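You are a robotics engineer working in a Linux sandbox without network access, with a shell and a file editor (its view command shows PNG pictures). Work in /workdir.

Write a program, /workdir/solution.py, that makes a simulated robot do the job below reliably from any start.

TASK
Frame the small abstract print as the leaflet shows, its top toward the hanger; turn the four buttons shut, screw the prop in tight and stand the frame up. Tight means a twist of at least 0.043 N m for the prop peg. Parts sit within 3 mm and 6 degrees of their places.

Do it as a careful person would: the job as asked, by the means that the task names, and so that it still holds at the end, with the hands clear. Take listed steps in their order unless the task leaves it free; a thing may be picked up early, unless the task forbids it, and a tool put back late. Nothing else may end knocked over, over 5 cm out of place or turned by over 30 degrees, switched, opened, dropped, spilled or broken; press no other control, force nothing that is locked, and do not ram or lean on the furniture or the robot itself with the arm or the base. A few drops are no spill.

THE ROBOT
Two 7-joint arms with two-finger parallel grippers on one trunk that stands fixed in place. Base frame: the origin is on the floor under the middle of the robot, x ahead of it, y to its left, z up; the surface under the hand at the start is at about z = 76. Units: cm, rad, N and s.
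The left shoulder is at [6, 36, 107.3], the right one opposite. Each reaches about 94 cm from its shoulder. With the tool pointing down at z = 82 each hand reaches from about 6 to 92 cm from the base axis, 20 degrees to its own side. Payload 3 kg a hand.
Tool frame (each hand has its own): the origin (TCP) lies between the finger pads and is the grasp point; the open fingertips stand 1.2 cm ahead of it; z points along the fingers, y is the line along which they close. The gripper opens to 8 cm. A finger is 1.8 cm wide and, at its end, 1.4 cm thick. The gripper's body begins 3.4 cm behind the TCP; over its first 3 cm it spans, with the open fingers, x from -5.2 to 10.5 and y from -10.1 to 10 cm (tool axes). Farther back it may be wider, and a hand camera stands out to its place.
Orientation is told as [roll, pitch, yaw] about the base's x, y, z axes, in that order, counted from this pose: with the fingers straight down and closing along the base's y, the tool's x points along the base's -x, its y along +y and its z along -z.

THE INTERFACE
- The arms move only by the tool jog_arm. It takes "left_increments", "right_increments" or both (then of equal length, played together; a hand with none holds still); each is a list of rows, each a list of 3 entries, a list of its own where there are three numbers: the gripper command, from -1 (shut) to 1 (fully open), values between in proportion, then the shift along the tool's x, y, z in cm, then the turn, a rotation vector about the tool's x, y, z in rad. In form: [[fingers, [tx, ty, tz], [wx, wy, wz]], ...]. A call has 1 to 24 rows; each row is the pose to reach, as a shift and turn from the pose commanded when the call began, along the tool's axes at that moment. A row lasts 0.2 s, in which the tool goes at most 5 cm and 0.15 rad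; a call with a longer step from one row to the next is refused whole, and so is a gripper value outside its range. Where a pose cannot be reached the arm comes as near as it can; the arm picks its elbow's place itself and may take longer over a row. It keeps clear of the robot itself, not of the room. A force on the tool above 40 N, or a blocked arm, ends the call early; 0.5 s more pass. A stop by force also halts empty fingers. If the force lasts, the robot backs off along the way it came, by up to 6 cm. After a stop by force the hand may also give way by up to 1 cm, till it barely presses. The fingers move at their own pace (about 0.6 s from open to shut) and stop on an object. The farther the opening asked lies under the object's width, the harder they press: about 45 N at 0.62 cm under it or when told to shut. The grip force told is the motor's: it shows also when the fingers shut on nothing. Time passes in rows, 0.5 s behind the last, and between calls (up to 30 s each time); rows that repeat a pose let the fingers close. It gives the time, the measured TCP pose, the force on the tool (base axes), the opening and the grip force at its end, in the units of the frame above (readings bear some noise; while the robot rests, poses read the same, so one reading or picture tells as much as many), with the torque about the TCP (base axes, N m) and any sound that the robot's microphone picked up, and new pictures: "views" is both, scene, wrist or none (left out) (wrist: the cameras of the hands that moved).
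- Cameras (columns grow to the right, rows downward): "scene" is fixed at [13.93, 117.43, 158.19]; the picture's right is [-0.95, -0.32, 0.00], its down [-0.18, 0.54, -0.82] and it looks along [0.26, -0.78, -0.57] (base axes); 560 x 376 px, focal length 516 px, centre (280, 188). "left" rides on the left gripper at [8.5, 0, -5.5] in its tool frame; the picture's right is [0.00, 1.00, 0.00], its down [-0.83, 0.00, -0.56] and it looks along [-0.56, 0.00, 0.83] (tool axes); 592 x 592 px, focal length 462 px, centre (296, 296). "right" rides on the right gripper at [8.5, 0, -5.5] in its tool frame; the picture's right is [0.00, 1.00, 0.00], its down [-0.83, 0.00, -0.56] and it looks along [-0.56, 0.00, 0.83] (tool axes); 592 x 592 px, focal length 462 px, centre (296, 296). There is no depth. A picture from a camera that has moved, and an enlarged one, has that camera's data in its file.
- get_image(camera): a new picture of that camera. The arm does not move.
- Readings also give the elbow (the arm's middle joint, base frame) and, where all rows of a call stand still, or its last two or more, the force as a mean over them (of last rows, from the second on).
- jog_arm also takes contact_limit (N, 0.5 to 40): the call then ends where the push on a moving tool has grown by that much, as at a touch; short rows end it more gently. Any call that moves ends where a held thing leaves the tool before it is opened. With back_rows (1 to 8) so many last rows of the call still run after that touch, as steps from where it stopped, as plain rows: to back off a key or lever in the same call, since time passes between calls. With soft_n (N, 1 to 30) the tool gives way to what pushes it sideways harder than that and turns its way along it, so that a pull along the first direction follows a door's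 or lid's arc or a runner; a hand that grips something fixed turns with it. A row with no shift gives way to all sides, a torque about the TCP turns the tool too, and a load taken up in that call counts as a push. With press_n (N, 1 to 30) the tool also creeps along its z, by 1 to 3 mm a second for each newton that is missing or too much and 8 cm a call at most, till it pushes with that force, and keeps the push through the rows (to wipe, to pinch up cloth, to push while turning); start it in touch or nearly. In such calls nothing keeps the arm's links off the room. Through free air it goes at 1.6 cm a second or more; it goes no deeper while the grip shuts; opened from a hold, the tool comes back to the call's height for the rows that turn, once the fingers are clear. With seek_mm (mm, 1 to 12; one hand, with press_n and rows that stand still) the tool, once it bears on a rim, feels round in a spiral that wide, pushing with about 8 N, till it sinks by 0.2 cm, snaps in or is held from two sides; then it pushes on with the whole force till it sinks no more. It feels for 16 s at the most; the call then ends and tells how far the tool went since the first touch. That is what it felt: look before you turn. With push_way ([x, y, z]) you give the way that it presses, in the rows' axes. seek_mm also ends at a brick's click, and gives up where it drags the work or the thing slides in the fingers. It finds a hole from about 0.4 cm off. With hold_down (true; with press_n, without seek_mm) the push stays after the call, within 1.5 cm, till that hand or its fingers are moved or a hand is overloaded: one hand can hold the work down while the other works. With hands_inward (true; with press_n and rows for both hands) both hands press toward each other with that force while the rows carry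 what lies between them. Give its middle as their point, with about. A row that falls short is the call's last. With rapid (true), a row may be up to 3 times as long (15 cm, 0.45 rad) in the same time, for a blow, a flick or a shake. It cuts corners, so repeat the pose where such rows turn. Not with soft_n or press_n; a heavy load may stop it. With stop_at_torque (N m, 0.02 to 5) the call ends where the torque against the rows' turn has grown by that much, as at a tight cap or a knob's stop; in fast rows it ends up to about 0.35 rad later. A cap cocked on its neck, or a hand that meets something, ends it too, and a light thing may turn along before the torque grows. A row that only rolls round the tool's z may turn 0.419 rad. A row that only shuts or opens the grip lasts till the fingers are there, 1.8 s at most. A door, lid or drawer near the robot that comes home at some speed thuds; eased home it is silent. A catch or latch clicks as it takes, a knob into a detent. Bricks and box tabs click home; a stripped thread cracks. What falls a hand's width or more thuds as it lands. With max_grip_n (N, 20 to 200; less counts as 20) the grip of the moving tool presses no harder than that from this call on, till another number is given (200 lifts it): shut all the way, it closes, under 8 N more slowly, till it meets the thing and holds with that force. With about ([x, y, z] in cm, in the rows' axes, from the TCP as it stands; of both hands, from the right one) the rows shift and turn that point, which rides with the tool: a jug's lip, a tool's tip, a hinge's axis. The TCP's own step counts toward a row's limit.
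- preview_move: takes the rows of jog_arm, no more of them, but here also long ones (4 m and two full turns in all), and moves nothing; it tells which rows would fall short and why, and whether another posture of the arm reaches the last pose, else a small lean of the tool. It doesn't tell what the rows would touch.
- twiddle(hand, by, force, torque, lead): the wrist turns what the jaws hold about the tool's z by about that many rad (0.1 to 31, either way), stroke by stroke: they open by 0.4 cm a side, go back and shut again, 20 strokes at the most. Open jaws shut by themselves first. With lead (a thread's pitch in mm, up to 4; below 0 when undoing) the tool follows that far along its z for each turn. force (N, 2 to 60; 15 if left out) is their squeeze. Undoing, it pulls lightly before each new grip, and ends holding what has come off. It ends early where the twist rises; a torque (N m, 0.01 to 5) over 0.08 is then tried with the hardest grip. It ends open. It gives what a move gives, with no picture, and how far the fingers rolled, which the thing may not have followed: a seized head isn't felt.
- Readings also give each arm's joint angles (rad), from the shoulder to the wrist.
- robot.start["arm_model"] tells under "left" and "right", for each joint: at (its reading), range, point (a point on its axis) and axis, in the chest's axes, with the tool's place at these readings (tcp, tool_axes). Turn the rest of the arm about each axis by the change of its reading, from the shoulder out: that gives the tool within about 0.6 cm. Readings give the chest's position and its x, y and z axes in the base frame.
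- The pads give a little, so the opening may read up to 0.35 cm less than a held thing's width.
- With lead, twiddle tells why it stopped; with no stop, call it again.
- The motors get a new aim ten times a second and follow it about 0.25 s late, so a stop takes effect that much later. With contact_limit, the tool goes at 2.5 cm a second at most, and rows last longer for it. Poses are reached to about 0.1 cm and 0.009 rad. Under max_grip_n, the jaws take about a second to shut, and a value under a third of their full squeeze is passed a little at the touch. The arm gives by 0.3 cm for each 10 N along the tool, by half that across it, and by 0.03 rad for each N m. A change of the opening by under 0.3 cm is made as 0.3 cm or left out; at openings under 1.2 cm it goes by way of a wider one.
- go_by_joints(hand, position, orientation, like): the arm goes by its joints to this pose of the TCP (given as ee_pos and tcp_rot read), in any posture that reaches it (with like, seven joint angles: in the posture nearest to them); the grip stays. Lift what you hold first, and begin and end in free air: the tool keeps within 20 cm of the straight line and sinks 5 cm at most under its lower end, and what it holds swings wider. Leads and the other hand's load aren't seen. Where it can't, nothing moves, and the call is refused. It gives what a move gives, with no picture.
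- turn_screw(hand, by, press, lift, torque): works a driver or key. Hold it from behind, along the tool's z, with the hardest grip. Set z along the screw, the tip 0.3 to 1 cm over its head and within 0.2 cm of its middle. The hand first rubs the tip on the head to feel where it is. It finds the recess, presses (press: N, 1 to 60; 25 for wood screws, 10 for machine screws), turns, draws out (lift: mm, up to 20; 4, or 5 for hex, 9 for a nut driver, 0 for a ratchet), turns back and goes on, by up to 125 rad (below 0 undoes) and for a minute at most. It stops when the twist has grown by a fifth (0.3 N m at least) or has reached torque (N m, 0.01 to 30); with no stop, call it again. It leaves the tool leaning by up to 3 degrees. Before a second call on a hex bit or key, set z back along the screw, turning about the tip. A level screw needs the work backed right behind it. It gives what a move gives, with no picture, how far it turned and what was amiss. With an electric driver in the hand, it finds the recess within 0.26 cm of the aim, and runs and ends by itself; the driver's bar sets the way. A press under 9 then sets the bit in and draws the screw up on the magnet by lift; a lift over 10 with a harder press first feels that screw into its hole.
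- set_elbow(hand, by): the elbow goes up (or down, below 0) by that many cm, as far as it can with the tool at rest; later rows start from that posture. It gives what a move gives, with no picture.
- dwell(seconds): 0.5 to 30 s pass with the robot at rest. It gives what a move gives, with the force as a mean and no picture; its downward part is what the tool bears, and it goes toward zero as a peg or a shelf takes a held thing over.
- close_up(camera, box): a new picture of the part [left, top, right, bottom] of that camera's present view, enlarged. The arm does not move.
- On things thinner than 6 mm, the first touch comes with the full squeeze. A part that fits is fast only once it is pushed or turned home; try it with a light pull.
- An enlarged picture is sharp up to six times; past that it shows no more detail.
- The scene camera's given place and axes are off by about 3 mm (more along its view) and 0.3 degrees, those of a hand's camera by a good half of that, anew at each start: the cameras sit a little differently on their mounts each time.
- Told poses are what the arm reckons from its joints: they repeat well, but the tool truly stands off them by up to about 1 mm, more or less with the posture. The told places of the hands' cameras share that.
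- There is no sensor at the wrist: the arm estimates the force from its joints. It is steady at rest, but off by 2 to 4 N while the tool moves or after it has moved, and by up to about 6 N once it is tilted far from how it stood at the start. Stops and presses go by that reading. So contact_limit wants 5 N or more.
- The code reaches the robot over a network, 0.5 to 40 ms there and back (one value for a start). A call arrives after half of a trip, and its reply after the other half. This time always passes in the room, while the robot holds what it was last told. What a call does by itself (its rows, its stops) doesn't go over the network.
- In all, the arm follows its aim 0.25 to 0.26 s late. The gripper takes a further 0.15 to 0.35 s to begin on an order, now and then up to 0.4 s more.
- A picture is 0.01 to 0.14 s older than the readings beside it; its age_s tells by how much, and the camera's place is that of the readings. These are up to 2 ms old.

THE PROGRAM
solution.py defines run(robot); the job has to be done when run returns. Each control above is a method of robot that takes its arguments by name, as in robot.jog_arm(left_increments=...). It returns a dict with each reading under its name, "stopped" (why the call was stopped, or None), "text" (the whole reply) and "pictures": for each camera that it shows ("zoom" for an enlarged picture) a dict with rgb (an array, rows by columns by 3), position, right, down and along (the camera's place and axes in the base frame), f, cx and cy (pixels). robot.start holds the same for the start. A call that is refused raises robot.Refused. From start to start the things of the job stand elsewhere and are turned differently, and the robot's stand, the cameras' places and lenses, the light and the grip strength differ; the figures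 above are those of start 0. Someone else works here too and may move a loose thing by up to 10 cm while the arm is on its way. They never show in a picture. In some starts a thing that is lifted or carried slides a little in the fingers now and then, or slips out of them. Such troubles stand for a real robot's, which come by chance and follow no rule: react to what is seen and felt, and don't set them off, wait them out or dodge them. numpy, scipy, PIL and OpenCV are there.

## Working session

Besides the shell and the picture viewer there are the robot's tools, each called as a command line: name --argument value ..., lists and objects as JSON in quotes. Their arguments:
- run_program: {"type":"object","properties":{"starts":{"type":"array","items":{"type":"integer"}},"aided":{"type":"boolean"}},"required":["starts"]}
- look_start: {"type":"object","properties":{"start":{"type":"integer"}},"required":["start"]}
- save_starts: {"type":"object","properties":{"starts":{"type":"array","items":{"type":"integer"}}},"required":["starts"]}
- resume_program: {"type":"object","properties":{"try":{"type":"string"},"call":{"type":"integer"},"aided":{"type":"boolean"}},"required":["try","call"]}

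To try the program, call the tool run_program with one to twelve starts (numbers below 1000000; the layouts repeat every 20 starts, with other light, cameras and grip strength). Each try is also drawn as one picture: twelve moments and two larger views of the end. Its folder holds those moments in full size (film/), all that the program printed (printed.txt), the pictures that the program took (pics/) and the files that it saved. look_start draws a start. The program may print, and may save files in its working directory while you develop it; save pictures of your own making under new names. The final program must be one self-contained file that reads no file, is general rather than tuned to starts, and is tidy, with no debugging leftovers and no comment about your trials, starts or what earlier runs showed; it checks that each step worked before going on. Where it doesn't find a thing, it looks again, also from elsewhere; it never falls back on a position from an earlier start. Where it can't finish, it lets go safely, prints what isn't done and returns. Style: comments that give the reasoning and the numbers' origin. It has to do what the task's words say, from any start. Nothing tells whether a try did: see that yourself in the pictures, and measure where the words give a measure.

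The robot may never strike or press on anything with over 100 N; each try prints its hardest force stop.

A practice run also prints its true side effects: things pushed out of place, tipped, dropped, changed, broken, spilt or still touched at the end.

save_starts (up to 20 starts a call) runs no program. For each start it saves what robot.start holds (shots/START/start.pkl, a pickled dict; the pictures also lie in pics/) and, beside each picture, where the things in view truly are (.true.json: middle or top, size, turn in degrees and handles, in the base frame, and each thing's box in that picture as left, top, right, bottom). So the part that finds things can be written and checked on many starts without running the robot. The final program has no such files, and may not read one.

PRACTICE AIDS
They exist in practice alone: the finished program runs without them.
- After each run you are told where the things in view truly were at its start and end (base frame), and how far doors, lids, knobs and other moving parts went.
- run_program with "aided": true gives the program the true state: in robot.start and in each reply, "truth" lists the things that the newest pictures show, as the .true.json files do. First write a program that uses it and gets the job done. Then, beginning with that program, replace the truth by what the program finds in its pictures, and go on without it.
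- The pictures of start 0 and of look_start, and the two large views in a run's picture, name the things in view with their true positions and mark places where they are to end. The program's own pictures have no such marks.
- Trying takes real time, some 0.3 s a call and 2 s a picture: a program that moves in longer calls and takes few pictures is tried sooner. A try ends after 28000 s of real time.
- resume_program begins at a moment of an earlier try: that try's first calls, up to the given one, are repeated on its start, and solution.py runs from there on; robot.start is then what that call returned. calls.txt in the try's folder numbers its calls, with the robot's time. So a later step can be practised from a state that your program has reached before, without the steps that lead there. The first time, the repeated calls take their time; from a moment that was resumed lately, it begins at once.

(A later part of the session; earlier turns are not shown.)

View /workdir/pics/scenes0.png

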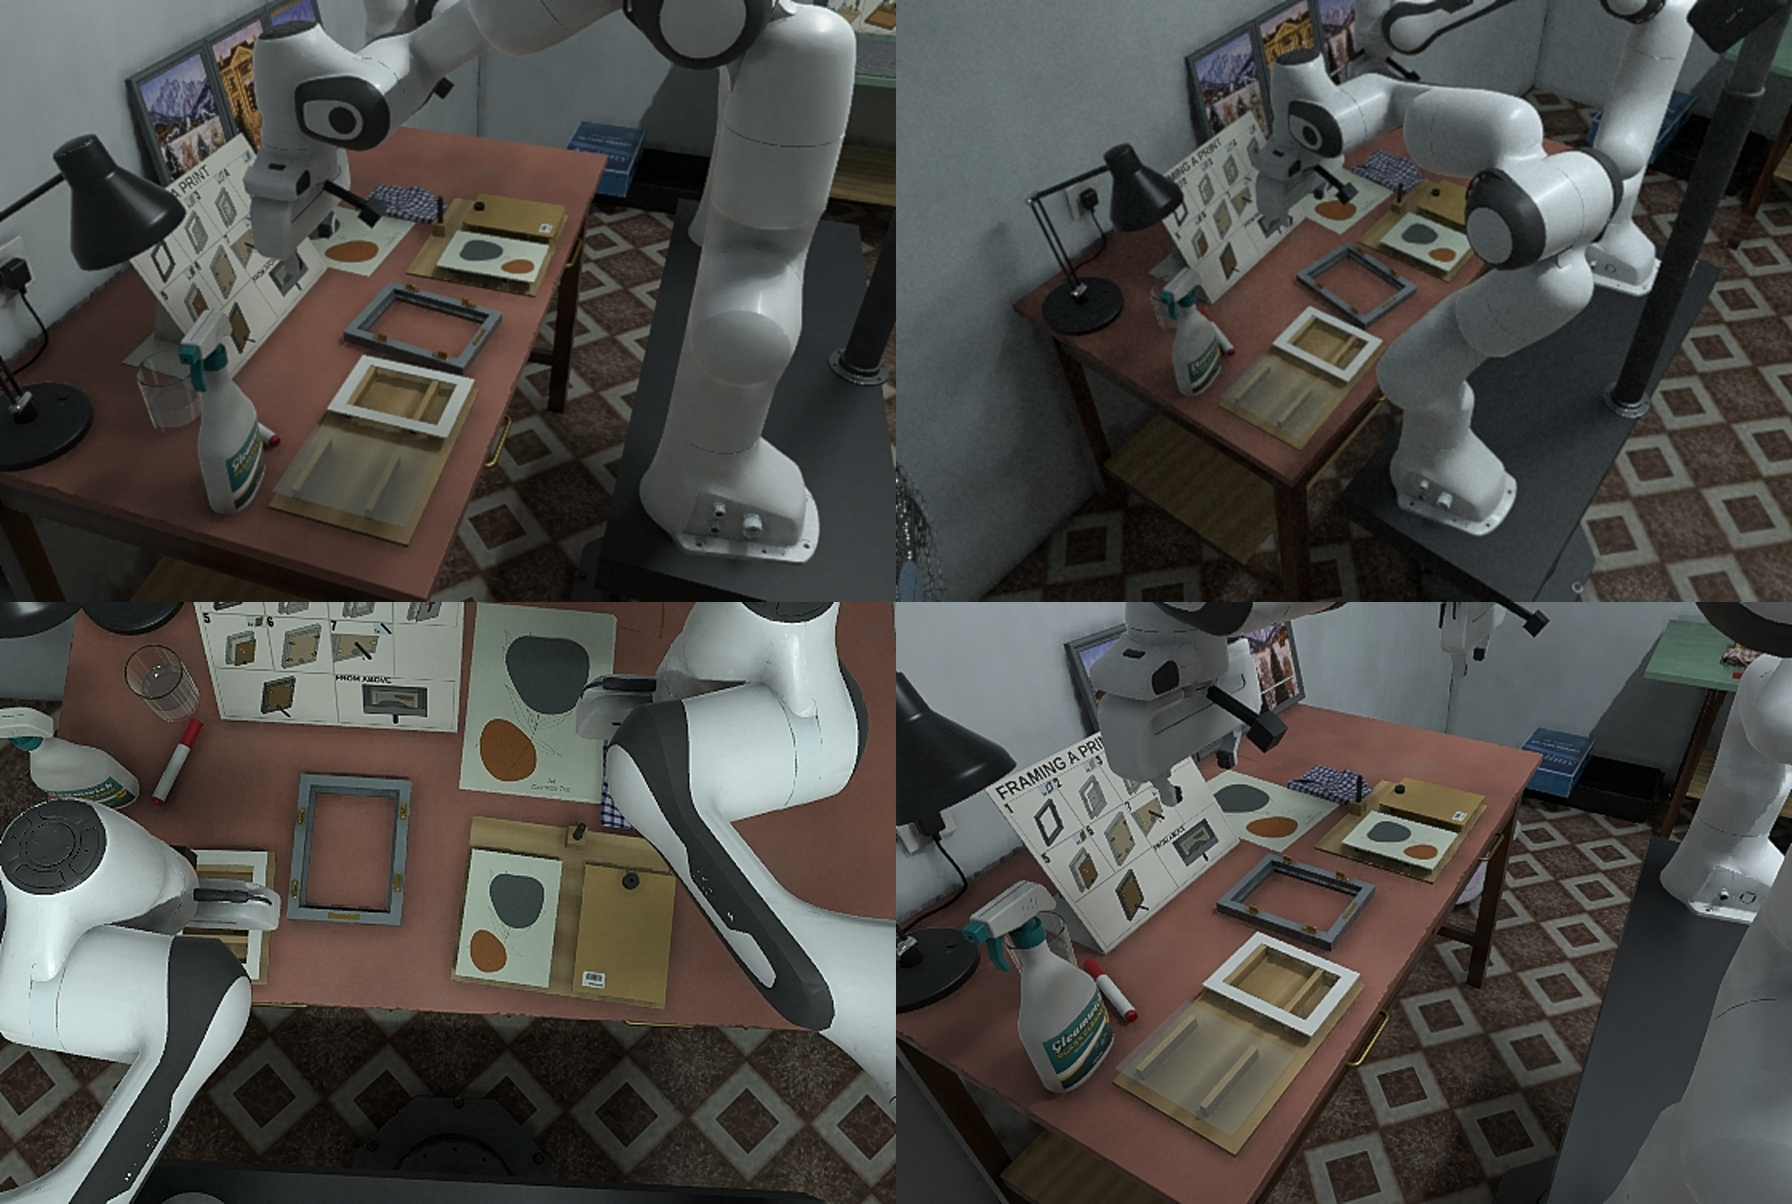

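View /workdir/pics/scenes1.png

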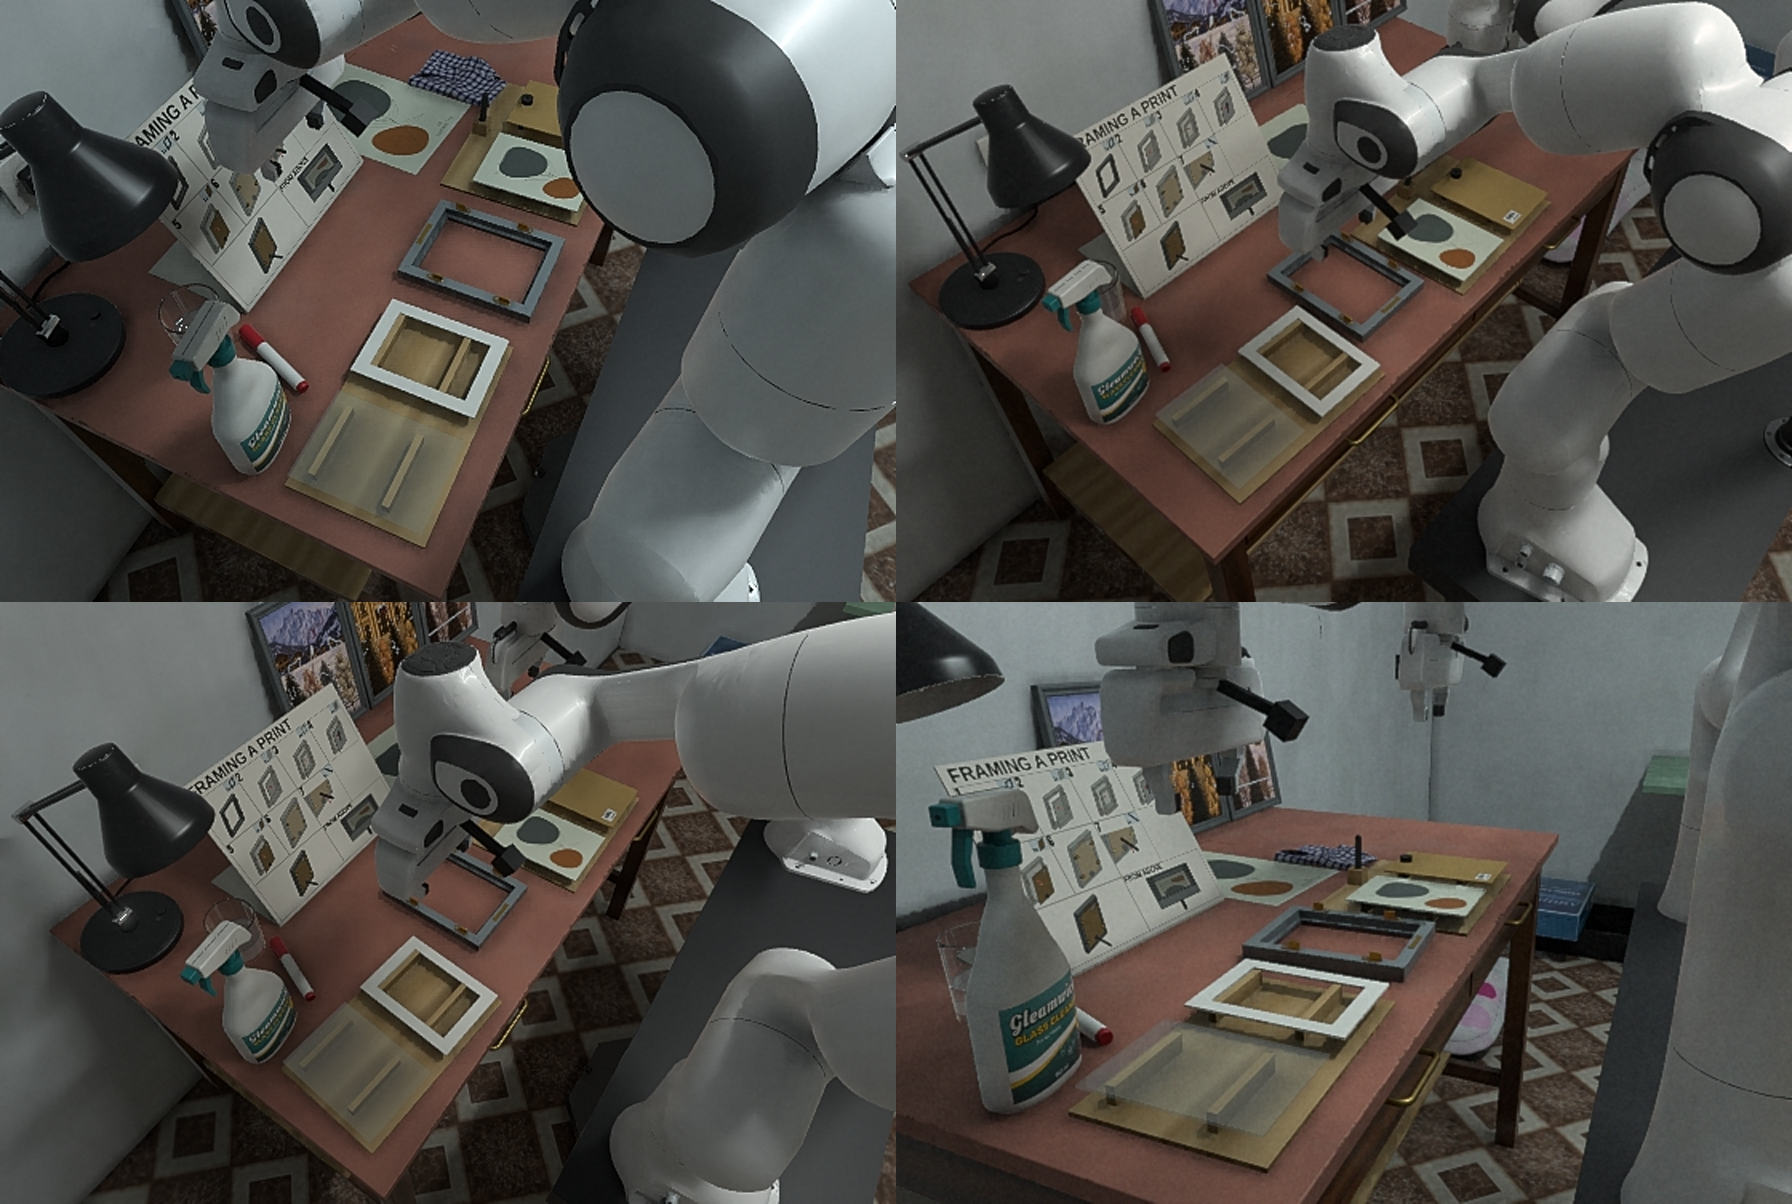

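```bash
cd /workdir; python3 -c "
import json,glob,pickle
for i in range(20):
    th={}
    for c in ['scene','left','right']:
        for t in json.load(open(f'shots/{i}/pics/000_{c}.true.json'))['things']:
            th[t['name']]=t
    s=pickle.load(open(f'shots/{i}/start.pkl','rb'))
    o=f'{i:2d} '
    for n in ['small photo frame','small pane','window mount','small abstract print','small backing board','prop peg','spray bottle','framing leaflet']:
        t=th.get(n)
        o+= (f\"{n.split()[-1]} {t['centre'][0]:.0f},{t['centre'][1]:.0f},{t['centre'][2]:.1f},{t['yaw']:.0f} | \" if t else n.split()[-1]+' -- | ')
    print(o)
    print('     ',s['left_ee_pos'],s['right_ee_pos'],s['left_tcp_rot'],s['right_tcp_rot'],s['chest position'],s['scene']['position'] if 'scene' in s else s['pictures']['scene']['position'], s['pictures']['left']['f'] if 'pictures' in s else s['left']['f'],s['pictures']['left']['rgb'].shape if 'pictures' in s else s['left']['rgb'].shape)
print(s.keys())
"; cut -d'[' -f1 all_truth.txt | grep -v -- --- | sort | uniq -c
```

```text
 0 frame 51,16,77.1,83 | pane 48,50,78.7,-90 | mount 48,34,78.7,-90 | print 46,-7,78.7,-89 | board 46,-23,79.2,91 | peg 59,-14,80.7,-89 | bottle 63,55,89.5,-80 | leaflet -- | 
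      [60.04, 34.65, 101.94] [66.42, -11.41, 100.63] [-0.001, 0.0, 0.002] [0.0, 0.0, 0.0] [-0.0, -0.01, 107.3] [ 13.93 117.43 158.19] 462.2 (592, 592, 3)
 1 frame 43,6,77.1,80 | pane 36,41,78.7,-88 | mount 37,25,78.7,-88 | print 37,-14,78.8,-89 | board 37,-30,79.3,91 | peg 50,-22,80.8,-89 | bottle 53,45,89.5,-80 | leaflet -- | 
      [41.63, 24.9, 110.83] [56.35, -18.91, 106.9] [0.0, 0.0, 0.0] [0.0, 0.0, -0.002] [0.01, 0.01, 107.31] [-30.51 114.74 199.04] 462.2 (592, 592, 3)
 2 frame 61,18,77.1,89 | pane 50,52,78.7,-89 | mount 51,36,78.7,-89 | print 52,-5,78.7,-95 | board 51,-21,79.2,85 | peg 64,-14,80.7,-95 | bottle 68,55,89.5,-80 | leaflet -- | 
      [46.38, 29.92, 106.31] [66.44, -17.75, 109.15] [0.0, 0.001, -0.002] [-0.002, 0.002, 0.002] [0.01, -0.01, 107.29] [ 35.13   3.48 184.36] 462.2 (592, 592, 3)
 3 frame 66,5,77.1,91 | pane 57,39,78.7,-92 | mount 57,23,78.7,-92 | print 57,-18,78.7,-90 | board 57,-34,79.2,90 | peg 70,-26,80.7,-90 | bottle 73,45,89.5,-80 | leaflet -- | 
      [62.55, 26.36, 110.33] [50.65, -26.2, 109.56] [0.0, 0.0, -0.001] [-0.002, 0.0, 0.003] [-0.01, 0.0, 107.29] [ 20.11  72.13 140.89] 462.2 (592, 592, 3)
 4 frame 39,1,77.1,-89 | pane 38,37,78.7,-89 | mount 38,21,78.7,-89 | print 37,-19,78.8,-89 | board 38,-34,79.3,92 | peg 50,-26,80.8,-88 | bottle 53,40,89.5,-80 | leaflet 75,7,88.4,-90 | 
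      [56.7, 16.44, 105.61] [61.95, -27.23, 100.83] [0.0, 0.0, -0.002] [0.0, 0.002, -0.002] [-0.0, -0.0, 107.29] [ 16.3   63.22 157.76] 462.2 (592, 592, 3)
 5 frame 53,20,77.1,90 | pane 46,53,78.7,-92 | mount 46,37,78.7,-92 | print 46,2,78.7,-88 | board 47,-14,79.2,92 | peg 59,-5,80.7,-87 | bottle 63,60,89.5,-80 | leaflet -- | 
      [42.64, 32.26, 103.0] [48.34, -4.2, 101.84] [0.0, 0.0, 0.0] [0.001, -0.002, -0.001] [-0.01, 0.01, 107.31] [ -9.86  93.41 176.48] 462.2 (592, 592, 3)
 6 frame 55,16,77.1,89 | pane 48,52,78.7,-95 | mount 46,36,78.7,-95 | print 46,-4,78.7,-89 | board 47,-20,79.2,91 | peg 59,-11,80.7,-89 | bottle -- | leaflet -- | 
      [46.57, 31.08, 104.52] [60.52, -12.78, 102.41] [-0.002, 0.002, 0.002] [0.0, 0.0, 0.0] [-0.01, 0.01, 107.28] [ 17.43  71.26 161.02] 462.2 (592, 592, 3)
 7 frame 50,4,77.1,94 | pane 47,40,78.7,-89 | mount 48,24,78.7,-89 | print 46,-13,78.7,-90 | board 46,-29,79.2,90 | peg 59,-21,80.7,-90 | bottle 63,45,89.5,-80 | leaflet -- | 
      [53.39, 30.09, 101.06] [48.55, -24.35, 104.32] [0.0, 0.0, 0.0] [0.0, 0.002, -0.002] [-0.0, 0.01, 107.32] [ 14.22  86.92 113.77] 462.2 (592, 592, 3)
 8 frame 56,5,77.1,-89 | pane 42,42,78.7,-91 | mount 41,26,78.7,-91 | print 41,-19,78.7,-89 | board 41,-35,79.2,91 | peg 54,-26,80.7,-89 | bottle 58,45,89.5,-80 | leaflet -- | 
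      [48.83, 20.31, 105.16] [56.84, -17.43, 108.95] [0.0, 0.0, 0.0] [-0.002, 0.0, 0.0] [-0.01, -0.01, 107.31] [ 26.64  82.07 142.44] 462.2 (592, 592, 3)
 9 frame 74,6,77.1,87 | pane 66,40,78.7,-85 | mount 67,24,78.7,-85 | print 66,-14,78.7,-87 | board 67,-29,79.2,93 | peg 80,-21,80.7,-87 | bottle -- | leaflet -- | 
      [47.74, 25.34, 110.44] [59.5, -28.05, 104.13] [0.0, -0.002, -0.002] [0.0, 0.0, 0.0] [0.01, 0.01, 107.31] [ 44.59  77.86 145.03] 462.2 (592, 592, 3)
10 frame 60,2,77.1,92 | pane 53,38,78.7,-90 | mount 53,22,78.7,-90 | print 51,-19,78.7,-89 | board 51,-35,79.2,91 | peg 64,-27,80.7,-89 | bottle 68,40,89.5,-80 | leaflet -- | 
      [53.12, 15.59, 101.27] [60.02, -23.75, 109.34] [0.0, 0.0, 0.0] [0.0, 0.002, 0.0] [-0.01, -0.01, 107.28] [ 17.57 -69.62 140.74] 462.2 (592, 592, 3)
11 frame 50,2,77.1,97 | pane 41,37,78.7,-87 | mount 42,21,78.7,-87 | print 41,-22,78.7,-92 | board 41,-38,79.2,88 | peg 54,-30,80.7,-92 | bottle 58,40,89.5,-80 | leaflet 80,6,88.4,-91 | 
      [58.2, 14.81, 110.3] [58.91, -24.43, 108.23] [0.0, 0.0, 0.0] [0.0, 0.0, 0.0] [0.0, 0.01, 107.29] [ 16.66 -71.53 148.29] 462.2 (592, 592, 3)
12 frame 37,17,77.1,89 | pane 32,51,78.7,-90 | mount 32,35,78.7,-90 | print 31,-4,78.7,-92 | board 30,-20,79.2,88 | peg 44,-13,80.7,-92 | bottle 48,55,89.5,-80 | leaflet -- | 
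      [43.44, 37.86, 102.72] [52.37, -3.41, 100.19] [0.0, 0.0, -0.002] [0.0, 0.0, 0.0] [-0.0, -0.0, 107.29] [-11.07  78.06 143.76] 462.2 (592, 592, 3)
13 frame 36,12,77.1,75 | pane 32,48,78.7,-91 | mount 32,32,78.7,-91 | print 32,-13,78.7,-90 | board 32,-29,79.2,90 | peg 44,-21,80.7,-90 | bottle 48,50,89.5,-80 | leaflet -- | 
      [49.26, 35.14, 105.95] [40.63, -6.33, 105.91] [0.0, 0.0, 0.0] [0.0, 0.0, -0.002] [0.01, 0.0, 107.31] [  2.14  84.39 142.01] 462.2 (592, 592, 3)
14 frame 61,6,77.1,-95 | pane 46,43,78.7,-87 | mount 47,27,78.7,-87 | print 47,-15,78.8,-89 | board 48,-31,79.3,91 | peg 60,-22,80.8,-88 | bottle 63,45,89.5,-80 | leaflet -- | 
      [59.27, 32.61, 104.52] [57.61, -26.28, 109.5] [0.0, 0.0, 0.0] [0.0, 0.0, 0.0] [0.02, -0.02, 107.31] [ -1.07 -93.08 158.31] 462.2 (592, 592, 3)
15 frame 59,10,77.1,85 | pane 52,45,78.7,-88 | mount 53,29,78.7,-88 | print 51,-10,78.7,-87 | board 52,-26,79.2,93 | peg 64,-18,80.7,-87 | bottle 68,50,89.5,-80 | leaflet -- | 
      [53.04, 35.4, 104.34] [66.1, -16.34, 104.46] [0.0, 0.0, -0.001] [0.0, 0.0, -0.002] [-0.0, 0.03, 107.29] [ 28.21 -65.21 141.4 ] 462.2 (592, 592, 3)
16 frame 56,17,77.1,90 | pane 46,53,78.7,-87 | mount 47,37,78.7,-87 | print 46,0,78.7,-89 | board 46,-16,79.2,91 | peg 58,-8,80.7,-89 | bottle 63,60,89.5,-80 | leaflet -- | 
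      [48.77, 41.65, 105.1] [61.56, -11.2, 105.81] [0.0, 0.0, 0.0] [-0.004, 0.0, 0.0] [-0.01, -0.01, 107.29] [ -5.32 130.38 204.65] 462.2 (592, 592, 3)
17 frame 32,2,77.1,-87 | pane 31,35,78.7,-91 | mount 30,19,78.7,-91 | print 32,-16,78.7,-92 | board 31,-32,79.2,88 | peg 44,-24,80.7,-92 | bottle 48,40,89.5,-80 | leaflet -- | 
      [50.38, 21.85, 105.47] [50.32, -31.09, 102.18] [0.0, -0.001, 0.0] [0.0, 0.0, -0.002] [0.01, 0.02, 107.31] [  6.25  79.45 129.68] 462.2 (592, 592, 3)
18 frame 52,8,77.1,82 | pane 41,48,78.7,-86 | mount 42,32,78.7,-86 | print 41,-11,78.7,-89 | board 41,-27,79.2,91 | peg 54,-19,80.7,-89 | bottle 58,50,89.5,-80 | leaflet -- | 
      [56.79, 39.1, 107.71] [55.58, -10.53, 110.58] [0.0, 0.0, 0.0] [0.0, 0.0, 0.0] [0.02, 0.01, 107.3] [ 16.98  82.86 147.6 ] 462.2 (592, 592, 3)
19 frame 52,4,77.1,-84 | pane 37,38,78.7,-95 | mount 36,22,78.7,-95 | print 36,-20,78.7,-90 | board 37,-36,79.2,90 | peg 49,-28,80.7,-90 | bottle 53,40,89.5,-80 | leaflet -- | 
      [49.69, 17.45, 100.61] [58.75, -30.5, 101.02] [0.0, 0.0, 0.0] [0.0, 0.0, 0.0] [-0.01, -0.0, 107.31] [ 18.86 -71.97 148.39] 462.2 (592, 592, 3)
dict_keys(['stopped', 'text', 'clock', 'left_ee_pos', 'left_tcp_rot', 'left_ft_force', 'left_torque', 'left_opening', 'left_finger_force', 'left_joint angles', 'left_elbow', 'right_ee_pos', 'right_tcp_rot', 'right_ft_force', 'right_torque', 'right_opening', 'right_finger_force', 'right_joint angles', 'right_elbow', 'chest position', 'chest axes', 'pictures', 'arm_model'])
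     13    checked cloth 
      1    desk lamp 
     14    dry-wipe marker 
      2    framing leaflet 
     10    kitten print 
      2    left table drawer 
     14    lower left turn button 
     14    lower right turn button 
     12    marker cap 
     16    pane board 
     16    print board 
     20    prop peg 
      1    right table drawer 
      7    rust abstract print 
     10    sand abstract print 
     20    small abstract print 
     20    small backing board 
     20    small pane 
     20    small photo frame 
     18    spray bottle 
     17    spray bottle trigger 
      6    tumbler 
     12    upper left turn button 
     13    upper right turn button 
     20    window mount 
```

```bash
mkdir -p /workdir/dev; cd /workdir; cat > dev/base.py <<'EOF'
import math, time, json, pickle
import numpy as np, cv2
from scipy.spatial.transform import Rotation as Rot
R0 = np.diag([-1.0, 1.0, -1.0])
def rpy2R(rpy): return Rot.from_euler('xyz', rpy).as_matrix() @ R0
def R2rpy(R): return Rot.from_matrix(R @ R0).as_euler('xyz')
def rot(axis, a):
    axis = np.asarray(axis, float); return Rot.from_rotvec(axis/np.linalg.norm(axis)*a).as_matrix()
X,Y,Z = np.eye(3)
D = math.radians
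class Bot:
    def __init__(s, robot):
        s.r = robot; s.last = robot.start; s.grip = {h: robot.start[h+'_opening']/4-1 for h in ('left','right')}; s.n=0
    def pose(s, h): return np.array(s.last[h+'_ee_pos'], float), rpy2R(s.last[h+'_tcp_rot'])
    def call(s, name, **k):
        o = getattr(s.r, name)(**k)
        if 'left_ee_pos' in o: s.last = o
        if o.get('stopped'): print('STOPPED', name, o['stopped'])
        return o
    def rows(s, h, p, R, step=4.0, astep=0.13, n=None):
        p0, Ra = s.pose(h)
        d = Ra.T @ (np.asarray(p, float) - p0); w = Rot.from_matrix(Ra.T @ R).as_rotvec()
        n = n or max(1, math.ceil(np.linalg.norm(d)/step), math.ceil(np.linalg.norm(w)/astep))
        return [[s.grip[h], (d*i/n).tolist(), (w*i/n).tolist()] for i in range(1, n+1)]
    def move(s, h, p=None, R=None, step=4.0, astep=0.13, **k):
        p0, Ra = s.pose(h)
        p = p0 if p is None else p; R = Ra if R is None else R
        while True:
            rows = s.rows(h, p, R, step, astep)
            o = s.call('jog_arm', **{h+'_increments': rows[:24]}, **k)
            if len(rows) <= 24 or o['stopped']: break
        p1, R1 = s.pose(h)
        e = np.linalg.norm(p1-p); ea = np.linalg.norm(Rot.from_matrix(R1.T@R).as_rotvec())
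        if e > 0.3 or ea > 0.03: print('  short', h, np.round(p1-p,2), round(ea,3), o['text'][:300] if not o['stopped'] else '')
        return o
    def jaws(s, h, cm, **k):
        s.grip[h] = float(np.clip(cm/4-1, -1, 1))
        return s.call('jog_arm', **{h+'_increments': [[s.grip[h],[0,0,0],[0,0,0]]]}, **k)
    def pic(s, cam, name=None, box=None):
        if box is None: o = s.r.get_image(camera=cam); p = o['pictures'][cam]
        else: o = s.r.close_up(camera=cam, box=[int(b) for b in box]); p = o['pictures']['zoom']
        if name:
            cv2.imwrite(name+'.png', p['rgb'][..., ::-1])
            json.dump({k: (np.asarray(v).tolist()) for k, v in p.items() if k != 'rgb'}, open(name+'.json','w'))
        if 'truth' in o: s.truth = o['truth']
        return p
    def say(s, h, tag=''):
        l = s.last
        print(tag, h, 't', l['clock'], l[h+'_ee_pos'], l[h+'_tcp_rot'], 'F', l[h+'_ft_force'], 'T', l[h+'_torque'], 'open', l[h+'_opening'], l[h+'_finger_force'], 'q', l[h+'_joint angles'])
    def look(s, h, target, dist, direction, up_hint):
        """camera looks along direction at target; picture's down is toward up_hint"""
        a = np.asarray(direction, float); a /= np.linalg.norm(a)
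        dn = np.asarray(up_hint, float); dn = dn - a*(dn@a); dn /= np.linalg.norm(dn)
        rt = np.cross(dn, a)
        C = np.array([[0,1,0],[-0.8274,0,-0.5616],[-0.5616,0,0.8274]]).T
        R = np.array([rt, dn, a]).T @ C.T
        p = np.asarray(target, float) - a*dist - R @ np.array([8.5,0,-5.5])
        return s.move(h, p, R)
def project(p, P):
    d = np.asarray(P, float) - np.asarray(p['position'])
    z = d @ np.asarray(p['along'])
    return np.stack([p['cx'] + p['f']*(d@np.asarray(p['right']))/z, p['cy'] + p['f']*(d@np.asarray(p['down']))/z], -1)
def zoom_at(b, cam, P, half, name):
    p = b.pic(cam); u = project(p, P)
    H, W = p['rgb'].shape[:2]
    u = np.clip(u, [half, half], [W-half, H-half])
    return b.pic(cam, name, [u[0]-half, u[1]-half, u[0]+half, u[1]+half])
EOF
cat > dev/e1.py <<'EOF'
def run(robot):
    b = Bot(robot)
    print(robot.start.get('truth'))
    b.move('right', [45,-30,108], R0)
    b.move('left', [52,22,108], R0)
    b.look('left', [85,21.8,88.4], 42, [0.8,0,-0.6], [0,0,1])
    b.say('left')
    p = b.pic('left', 'leaf')
    for i,(x,y) in enumerate([(90,130),(290,130),(90,280),(290,280)]):
        z = b.pic('left', f'leafz{i}', [x,y,x+220,y+220])
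    print({k:v for k,v in z.items() if k!='rgb'}, z['rgb'].shape)
    b.look('left', [51.3,15.6,77], 30, [0,0,-1], [1,0,0])
    b.say('left')
    b.pic('left','frame')
    for i,(x,y) in enumerate([(140,100),(260,100),(140,290),(260,290)]):
        z = b.pic('left', f'framez{i}', [x,y,x+200,y+200])
    b.look('left', [48,42,78], 32, [0,0,-1], [1,0,0])
    b.pic('left','paneboard')
    b.look('right', [48,-15,78], 32, [0,0,-1], [1,0,0])
    b.pic('right','printboard')
    print(b.truth)
EOF
cat dev/base.py dev/e1.py > solution.py
```

```text
(no output)
```

run_program --starts '[0]' --aided true

```text
start 0: the program ran to its end; ended at 13 s after 18 calls; force stops 0; side effects: none; picture: runs/002_start0/film.png
truly, at the start (base frame, cm): small photo frame middle [51.3, 15.6, 77.1], turned 83.0 degrees; small pane middle [48.0, 50.0, 78.7], turned -90.0 degrees; window mount middle [48.0, 34.0, 78.7], turned -90.0 degrees; small abstract print middle [45.9, -6.7, 78.7], turned -89.0 degrees; small backing board middle [46.1, -22.7, 79.2], turned 91.0 degrees; prop peg middle [58.8, -14.5, 80.7], turned -89.0 degrees; spray bottle trigger middle [62.4, 58.6, 98.5], turned to -0.0 degrees (shut 0.0, open 20.0); spray bottle middle [63.0, 55.0, 89.5], turned -80.0 degrees; lower right turn button middle [56.1, 22.3, 78.6], turned to 0.0 degrees (shut 0.0, open 180.0); checked cloth middle [69.9, -23.2, 76.6], its own corners [[76.4, -27.8, 76.5], [78.1, -30.6, 76.3], [78.7, -30.0, 76.1], [70.2, -22.1, 77.0]], 26% lying open; dry-wipe marker middle [67.6, 44.6, 76.9], turned -108.0 degrees; sand abstract print middle [80.7, -8.3, 76.0], its own corners [[66.5, 3.1, 76.0], [65.2, -17.9, 76.0], [94.9, -19.6, 76.0], [96.1, 1.3, 76.0]], 100%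 lying open; kitten print middle [80.9, -8.1, 76.1], its own corners [[66.6, 3.1, 76.1], [65.5, -17.9, 76.1], [95.1, -19.4, 76.1], [96.2, 1.6, 76.1]], 100% lying open; rust abstract print middle [81.1, -8.0, 76.1], its own corners [[66.7, 3.1, 76.1], [65.7, -17.9, 76.1], [95.4, -19.2, 76.1], [96.4, 1.8, 76.1]], 100% lying open; pane board middle [48.0, 42.0, 77.3], turned -90.0 degrees; marker cap middle [72.5, 43.0, 76.9], turned -108.0 degrees
truly, at the end (base frame, cm): small photo frame middle [51.3, 15.6, 77.1], turned 83.0 degrees; small pane middle [48.0, 50.0, 78.7], turned -90.0 degrees; window mount middle [48.0, 34.0, 78.7], turned -90.0 degrees; small abstract print middle [45.9, -6.7, 78.7], turned -89.0 degrees; small backing board middle [46.1, -22.7, 79.2], turned 91.0 degrees; prop peg middle [58.8, -14.5, 80.7], turned -89.0 degrees; spray bottle trigger middle [62.4, 58.6, 98.5], turned to -0.0 degrees (shut 0.0, open 20.0); spray bottle middle [63.0, 55.0, 89.5], turned -80.0 degrees; print board middle [48.5, -14.7, 77.6], turned -89.0 degrees; pane board middle [48.0, 42.0, 77.3], turned -90.0 degrees; dry-wipe marker middle [67.6, 44.6, 76.9], turned -108.0 degrees; upper right turn button middle [45.7, 23.5, 78.6], turned to 0.0 degrees (shut 0.0, open 180.0); lower right turn button middle [56.1, 22.3, 78.6], turned to 0.0 degrees (shut 0.0, open 180.0); checked cloth middle [69.9, -23.2, 76.6], its own corners [[76.4, -27.8, 76.5], [78.1, -30.6, 76.3], [78.7, -30.0, 76.1], [70.2, -22.1, 77.0]], 26% lying open; lower left turn button middle [56.4, 7.7, 78.6], turned to 0.0 degrees (shut 0.0, open 180.0); upper left turn button middle [46.0, 8.9, 78.6], turned to 0.0 degrees (shut 0.0, open 180.0)
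truly, parts that move: spray bottle trigger turns from 0 (shut) to 20 (open) degrees: -0 at the start, -0 to -0 on the way, -0 at the end; lower right turn button turns from 0 (shut) to 180 (open) degrees: 0 at the start, 0 to 0 on the way, 0 at the end; upper right turn button turns from 0 (shut) to 180 (open) degrees: 0 at the start, 0 to 0 on the way, 0 at the end; upper left turn button turns from 0 (shut) to 180 (open) degrees: 0 at the start, 0 to 0 on the way, 0 at the end; lower left turn button turns from 0 (shut) to 180 (open) degrees: 0 at the start, 0 to 0 on the way, 0 at the end; left table drawer slides from 0 (shut) to 340 (open) mm: 0 at the start, 0 to 0 on the way, 0 at the end
0.3], 'yaw': -90.0, 'tilt': 0, 'foot_top_z': [78.6, 78.9]}, {'name': 'window mount', 'centre': [48.0, 34.0, 78.7], 'size': [12.7, 17.8, 0.3], 'yaw': -90.0, 'tilt': 0, 'foot_top_z': [78.6, 78.9]}, {'name': 'small abstract print', 'centre': [45.9, -6.7, 78.7], 'size': [12.7, 17.8, 0.3], 'yaw': -89.0, 'tilt': 0, 'foot_top_z': [78.6, 78.9]}, {'name': 'small backing board', 'centre': [46.1, -22.7, 79.2], 'size': [12.7, 17.8, 1.3], 'yaw': 91.0, 'tilt': 0, 'foot_top_z': [78.6, 79.9]}, {'name': 'prop peg', 'centre': [58.8, -14.5, 80.7], 'size': [1.2, 1.2, 8.3], 'yaw': -89.0, 'tilt': 0, 'foot_top_z': [76.6, 84.9]}, {'name': 'spray bottle trigger', 'centre': [62.4, 58.6, 98.5], 'handles': [[62.2, 59.3, 98.0]], 'moves': 'turns', 'axis': [-0.98, -0.17, 0.0], 'pivot': [62.4, 58.2, 100.8], 'now': -0.0, 'shut_open': [0.0, 20.0]}, {'name': 'spray bottle', 'centre': [63.0, 55.0, 89.5], 'size': [11.1, 5.8, 27.0], 'yaw': -80.0, 'tilt': 0, 'foot_top_z': [76.0, 103.0]}, {'name': 'print board', 'centre': [48.5, -14.7, 77.6], 'size': [30.0, 24.0, 3.2], 'yaw': -89.0, 'tilt': 0, 'foot_top_z': [76.0, 79.2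]}, {'name': 'pane board', 'centre': [48.0, 42.0, 77.3], 'size': [30.0, 19.0, 2.6], 'yaw': -90.0, 'tilt': 0, 'foot_top_z': [76.0, 78.6]}, {'name': 'dry-wipe marker', 'centre': [67.6, 44.6, 76.9], 'size': [1.8, 1.8, 12.8], 'yaw': -108.0, 'tilt': 90, 'foot_top_z': [75.8, 78.0]}, {'name': 'upper right turn button', 'centre': [45.7, 23.5, 78.6], 'handles': [[45.4, 23.5, 78.9]], 'moves': 'turns', 'axis': [0.0, 0.0, 1.0], 'pivot': [46.7, 23.4, 78.2], 'now': 0.0, 'shut_open': [0.0, 180.0]}, {'name': 'lower right turn button', 'centre': [56.1, 22.3, 78.6], 'handles': [[55.8, 22.3, 78.9]], 'moves': 'turns', 'axis': [0.0, 0.0, 1.0], 'pivot': [57.1, 22.1, 78.2], 'now': 0.0, 'shut_open': [0.0, 180.0]}, {'name': 'checked cloth', 'centre': [69.9, -23.2, 76.6], 'corners': [[78.1, -30.6, 76.3], [78.3, -17.7, 77.1], [61.5, -17.7, 76.9], [61.0, -25.1, 76.7]], 'top_z': 78.2, 'own_corners': [[76.4, -27.8, 76.5], [78.1, -30.6, 76.3], [78.7, -30.0, 76.1], [70.2, -22.1, 77.0]], 'lies_open': 0.26}, {'name': 'lower left turn button', 'centre': [56.4, 7.7, 78.6], 'handles': [[56.7, 7.7, 78.9]], 'moves': 'turns', 'axis': [0.0, 0.0, 1.0], 'pivot': [55.4, 7.8, 78.2], 'now': 0.0, 'shut_open': [0.0, 180.0]}, {'name': 'upper left turn button', 'centre': [46.0, 8.9, 78.6], 'handles': [[46.3, 8.9, 78.9]], 'moves': 'turns', 'axis': [0.0, 0.0, 1.0], 'pivot': [45.0, 9.1, 78.2], 'now': 0.0, 'shut_open': [0.0, 180.0]}]
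```

```bash
cd /workdir; ls -R runs/002_start0 | head -80; cut -c1-400 runs/002_start0/printed.txt; cat runs/002_start0/calls.txt | cut -c1-200
```

```text
runs/002_start0:
calls.txt
film
film.png
frame.json
frame.png
framez0.json
framez0.png
framez1.json
framez1.png
framez2.json
framez2.png
framez3.json
framez3.png
leaf.json
leaf.png
leafz0.json
leafz0.png
leafz1.json
leafz1.png
leafz2.json
leafz2.png
leafz3.json
leafz3.png
paneboard.json
paneboard.png
pics
printboard.json
printboard.png
printed.txt
solution.py

runs/002_start0/film:
00_0s.png
01_0s.png
02_6s.png
03_6s.png
04_6s.png
05_6s.png
06_11s.png
07_11s.png
08_11s.png
09_11s.png
10_13s.png
11_13s.png

runs/002_start0/pics:
000_left.json
000_left.png
000_right.json
000_right.png
000_scene.json
000_scene.png
005_left.json
005_left.png
006_zoom.json
006_zoom.png
007_zoom.json
007_zoom.png
008_zoom.json
008_zoom.png
009_zoom.json
009_zoom.png
011_left.json
011_left.png
012_zoom.json
012_zoom.png
013_zoom.json
013_zoom.png
014_zoom.json
014_zoom.png
015_zoom.json
015_zoom.png
018_left.json
018_left.png
020_right.json
020_right.png
[{'name': 'small photo frame', 'centre': [51.3, 15.6, 77.1], 'size': [16.0, 21.1, 2.3], 'yaw': 83.0, 'tilt': 0, 'foot_top_z': [76.0, 78.3]}, {'name': 'small pane', 'centre': [48.0, 50.0, 78.7], 'size': [12.7, 17.8, 0.3], 'yaw': -90.0, 'tilt': 0, 'foot_top_z': [78.6, 78.9]}, {'name': 'window mount', 'centre': [48.0, 34.0, 78.7], 'size': [12.7, 17.8, 0.3], 'yaw': -90.0, 'tilt': 0, 'foot_top_z': [78.
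 left t 5.6 [61.32, 21.71, 111.24] [0.002, -0.325, -0.004] F [1.6, 0.1, 0.5] T [-0.14, 0.42, -0.06] open 8.0 0.1 q [0.117, -0.108, 0.15, 2.185, -0.101, 0.752, 0.326]
{'position': array([ 51.44,  21.89, 113.59]), 'right': array([0.0033, 1.    , 0.0018]), 'down': array([ 0.603 , -0.0035,  0.7977]), 'along': array([ 0.7977, -0.0015, -0.603 ]), 'f': 1243.9, 'cx': 16.1, 'cy': 43.1, 'age_s': 0.048} (592, 592, 3)
 left t 8.2 [55.26, 15.62, 97.55] [-0.003, 0.589, 0.002] F [2.4, 0.6, -0.8] T [-0.11, 0.3, 0.32] open 8.0 0.1 q [0.155, 0.403, 0.19, 1.745, 0.124, 1.557, 0.318]
[{'name': 'small photo frame', 'centre': [51.3, 15.6, 77.1], 'size': [16.0, 21.1, 2.3], 'yaw': 83.0, 'tilt': 0, 'foot_top_z': [76.0, 78.3]}, {'name': 'small pane', 'centre': [48.0, 50.0, 78.7], 'size': [12.7, 17.8, 0.3], 'yaw': -90.0, 'tilt': 0, 'foot_top_z': [78.6, 78.9]}, {'name': 'window mount', 'centre': [48.0, 34.0, 78.7], 'size': [12.7, 17.8, 0.3], 'yaw': -90.0, 'tilt': 0, 'foot_top_z': [78.
1 2.9 s jog_arm
2 4.4 s jog_arm
3 5.6 s jog_arm
4 5.6 s get_image
5 5.7 s close_up
6 5.7 s close_up
7 5.8 s close_up
8 5.9 s close_up
9 8.2 s jog_arm
10 8.2 s get_image
11 8.3 s close_up
12 8.3 s close_up
13 8.4 s close_up
14 8.5 s close_up
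15 11.2 s jog_arm
16 11.2 s get_image
17 12.9 s jog_arm
18 13.0 s get_image
```

View /workdir/runs/002_start0/film.png

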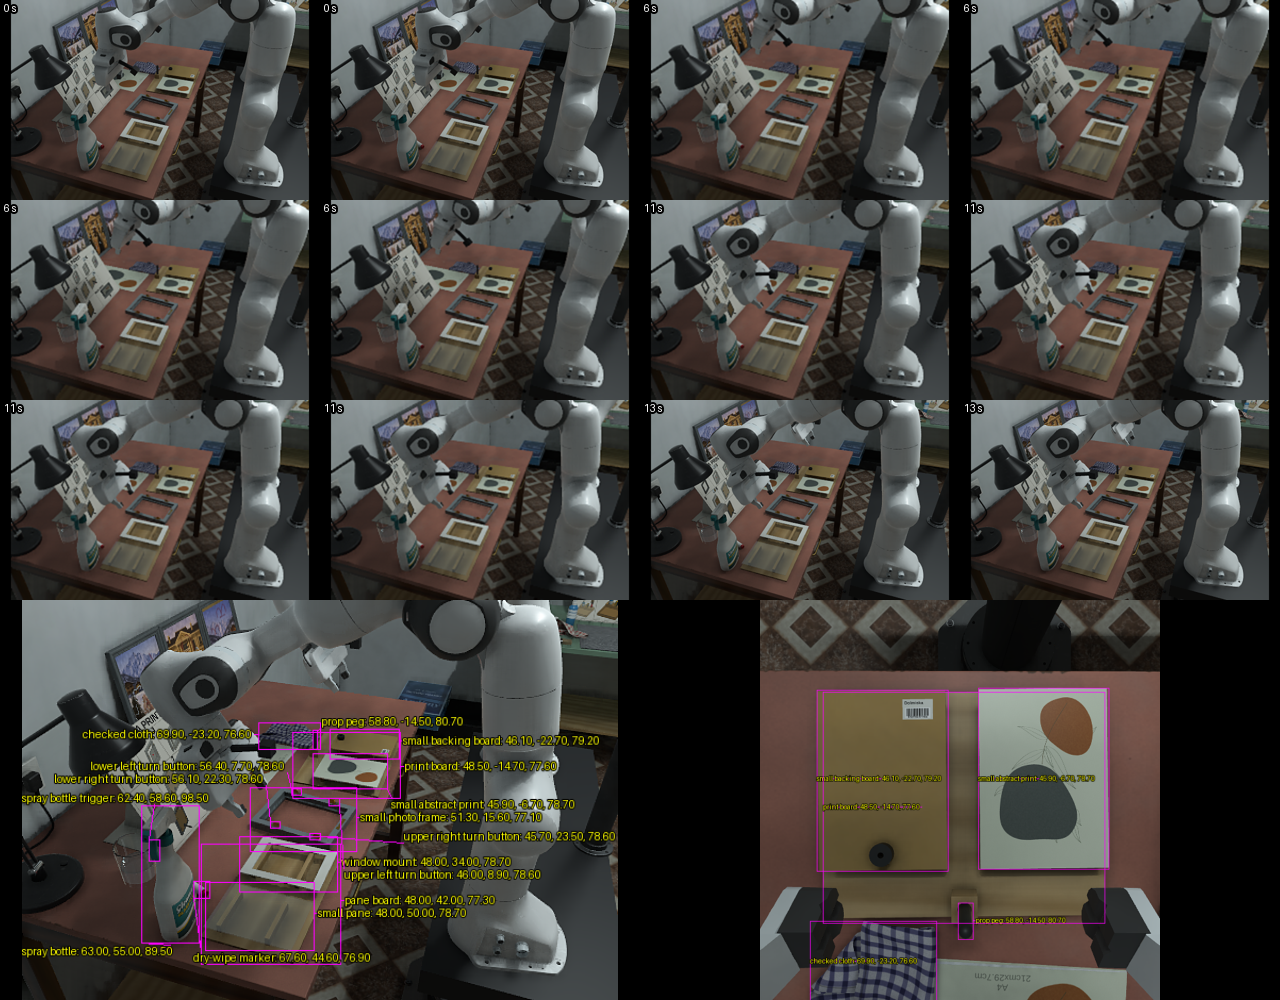

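```bash
cd /workdir; cat > dev/mont.py <<'EOF'
import sys,cv2,numpy as np
# usage: mont.py out cols rot(0/1) scale files...
out,cols,r,sc=sys.argv[1],int(sys.argv[2]),int(sys.argv[3]),float(sys.argv[4])
ims=[]
import os
for f in sys.argv[5:]:
    i=cv2.imread(f)
    if r: i=i[::-1,::-1].copy()
    if sc!=1: i=cv2.resize(i,None,fx=sc,fy=sc,interpolation=cv2.INTER_AREA if sc<1 else cv2.INTER_CUBIC)
    cv2.putText(i,'/'.join(f.split('/')[-2:])[-34:],(4,14),0,0.45,(0,255,255),1)
    ims.append(i)
h=max(i.shape[0] for i in ims);w=max(i.shape[1] for i in ims)
ims=[cv2.copyMakeBorder(i,0,h-i.shape[0],0,w-i.shape[1],0) for i in ims]
while len(ims)%cols: ims.append(np.zeros_like(ims[0]))
cv2.imwrite(out,np.vstack([np.hstack(ims[k:k+cols]) for k in range(0,len(ims),cols)]))
EOF
R=runs/002_start0; python3 dev/mont.py pics/m.png 2 1 1.2 $R/leafz3.png $R/leafz2.png $R/leafz1.png $R/leafz0.png;  python3 dev/mont.py pics/m2.png 3 1 1 $R/framez3.png $R/framez2.png $R/frame.png $R/framez1.png $R/framez0.png $R/paneboard.png
```

```text
(no output)
```

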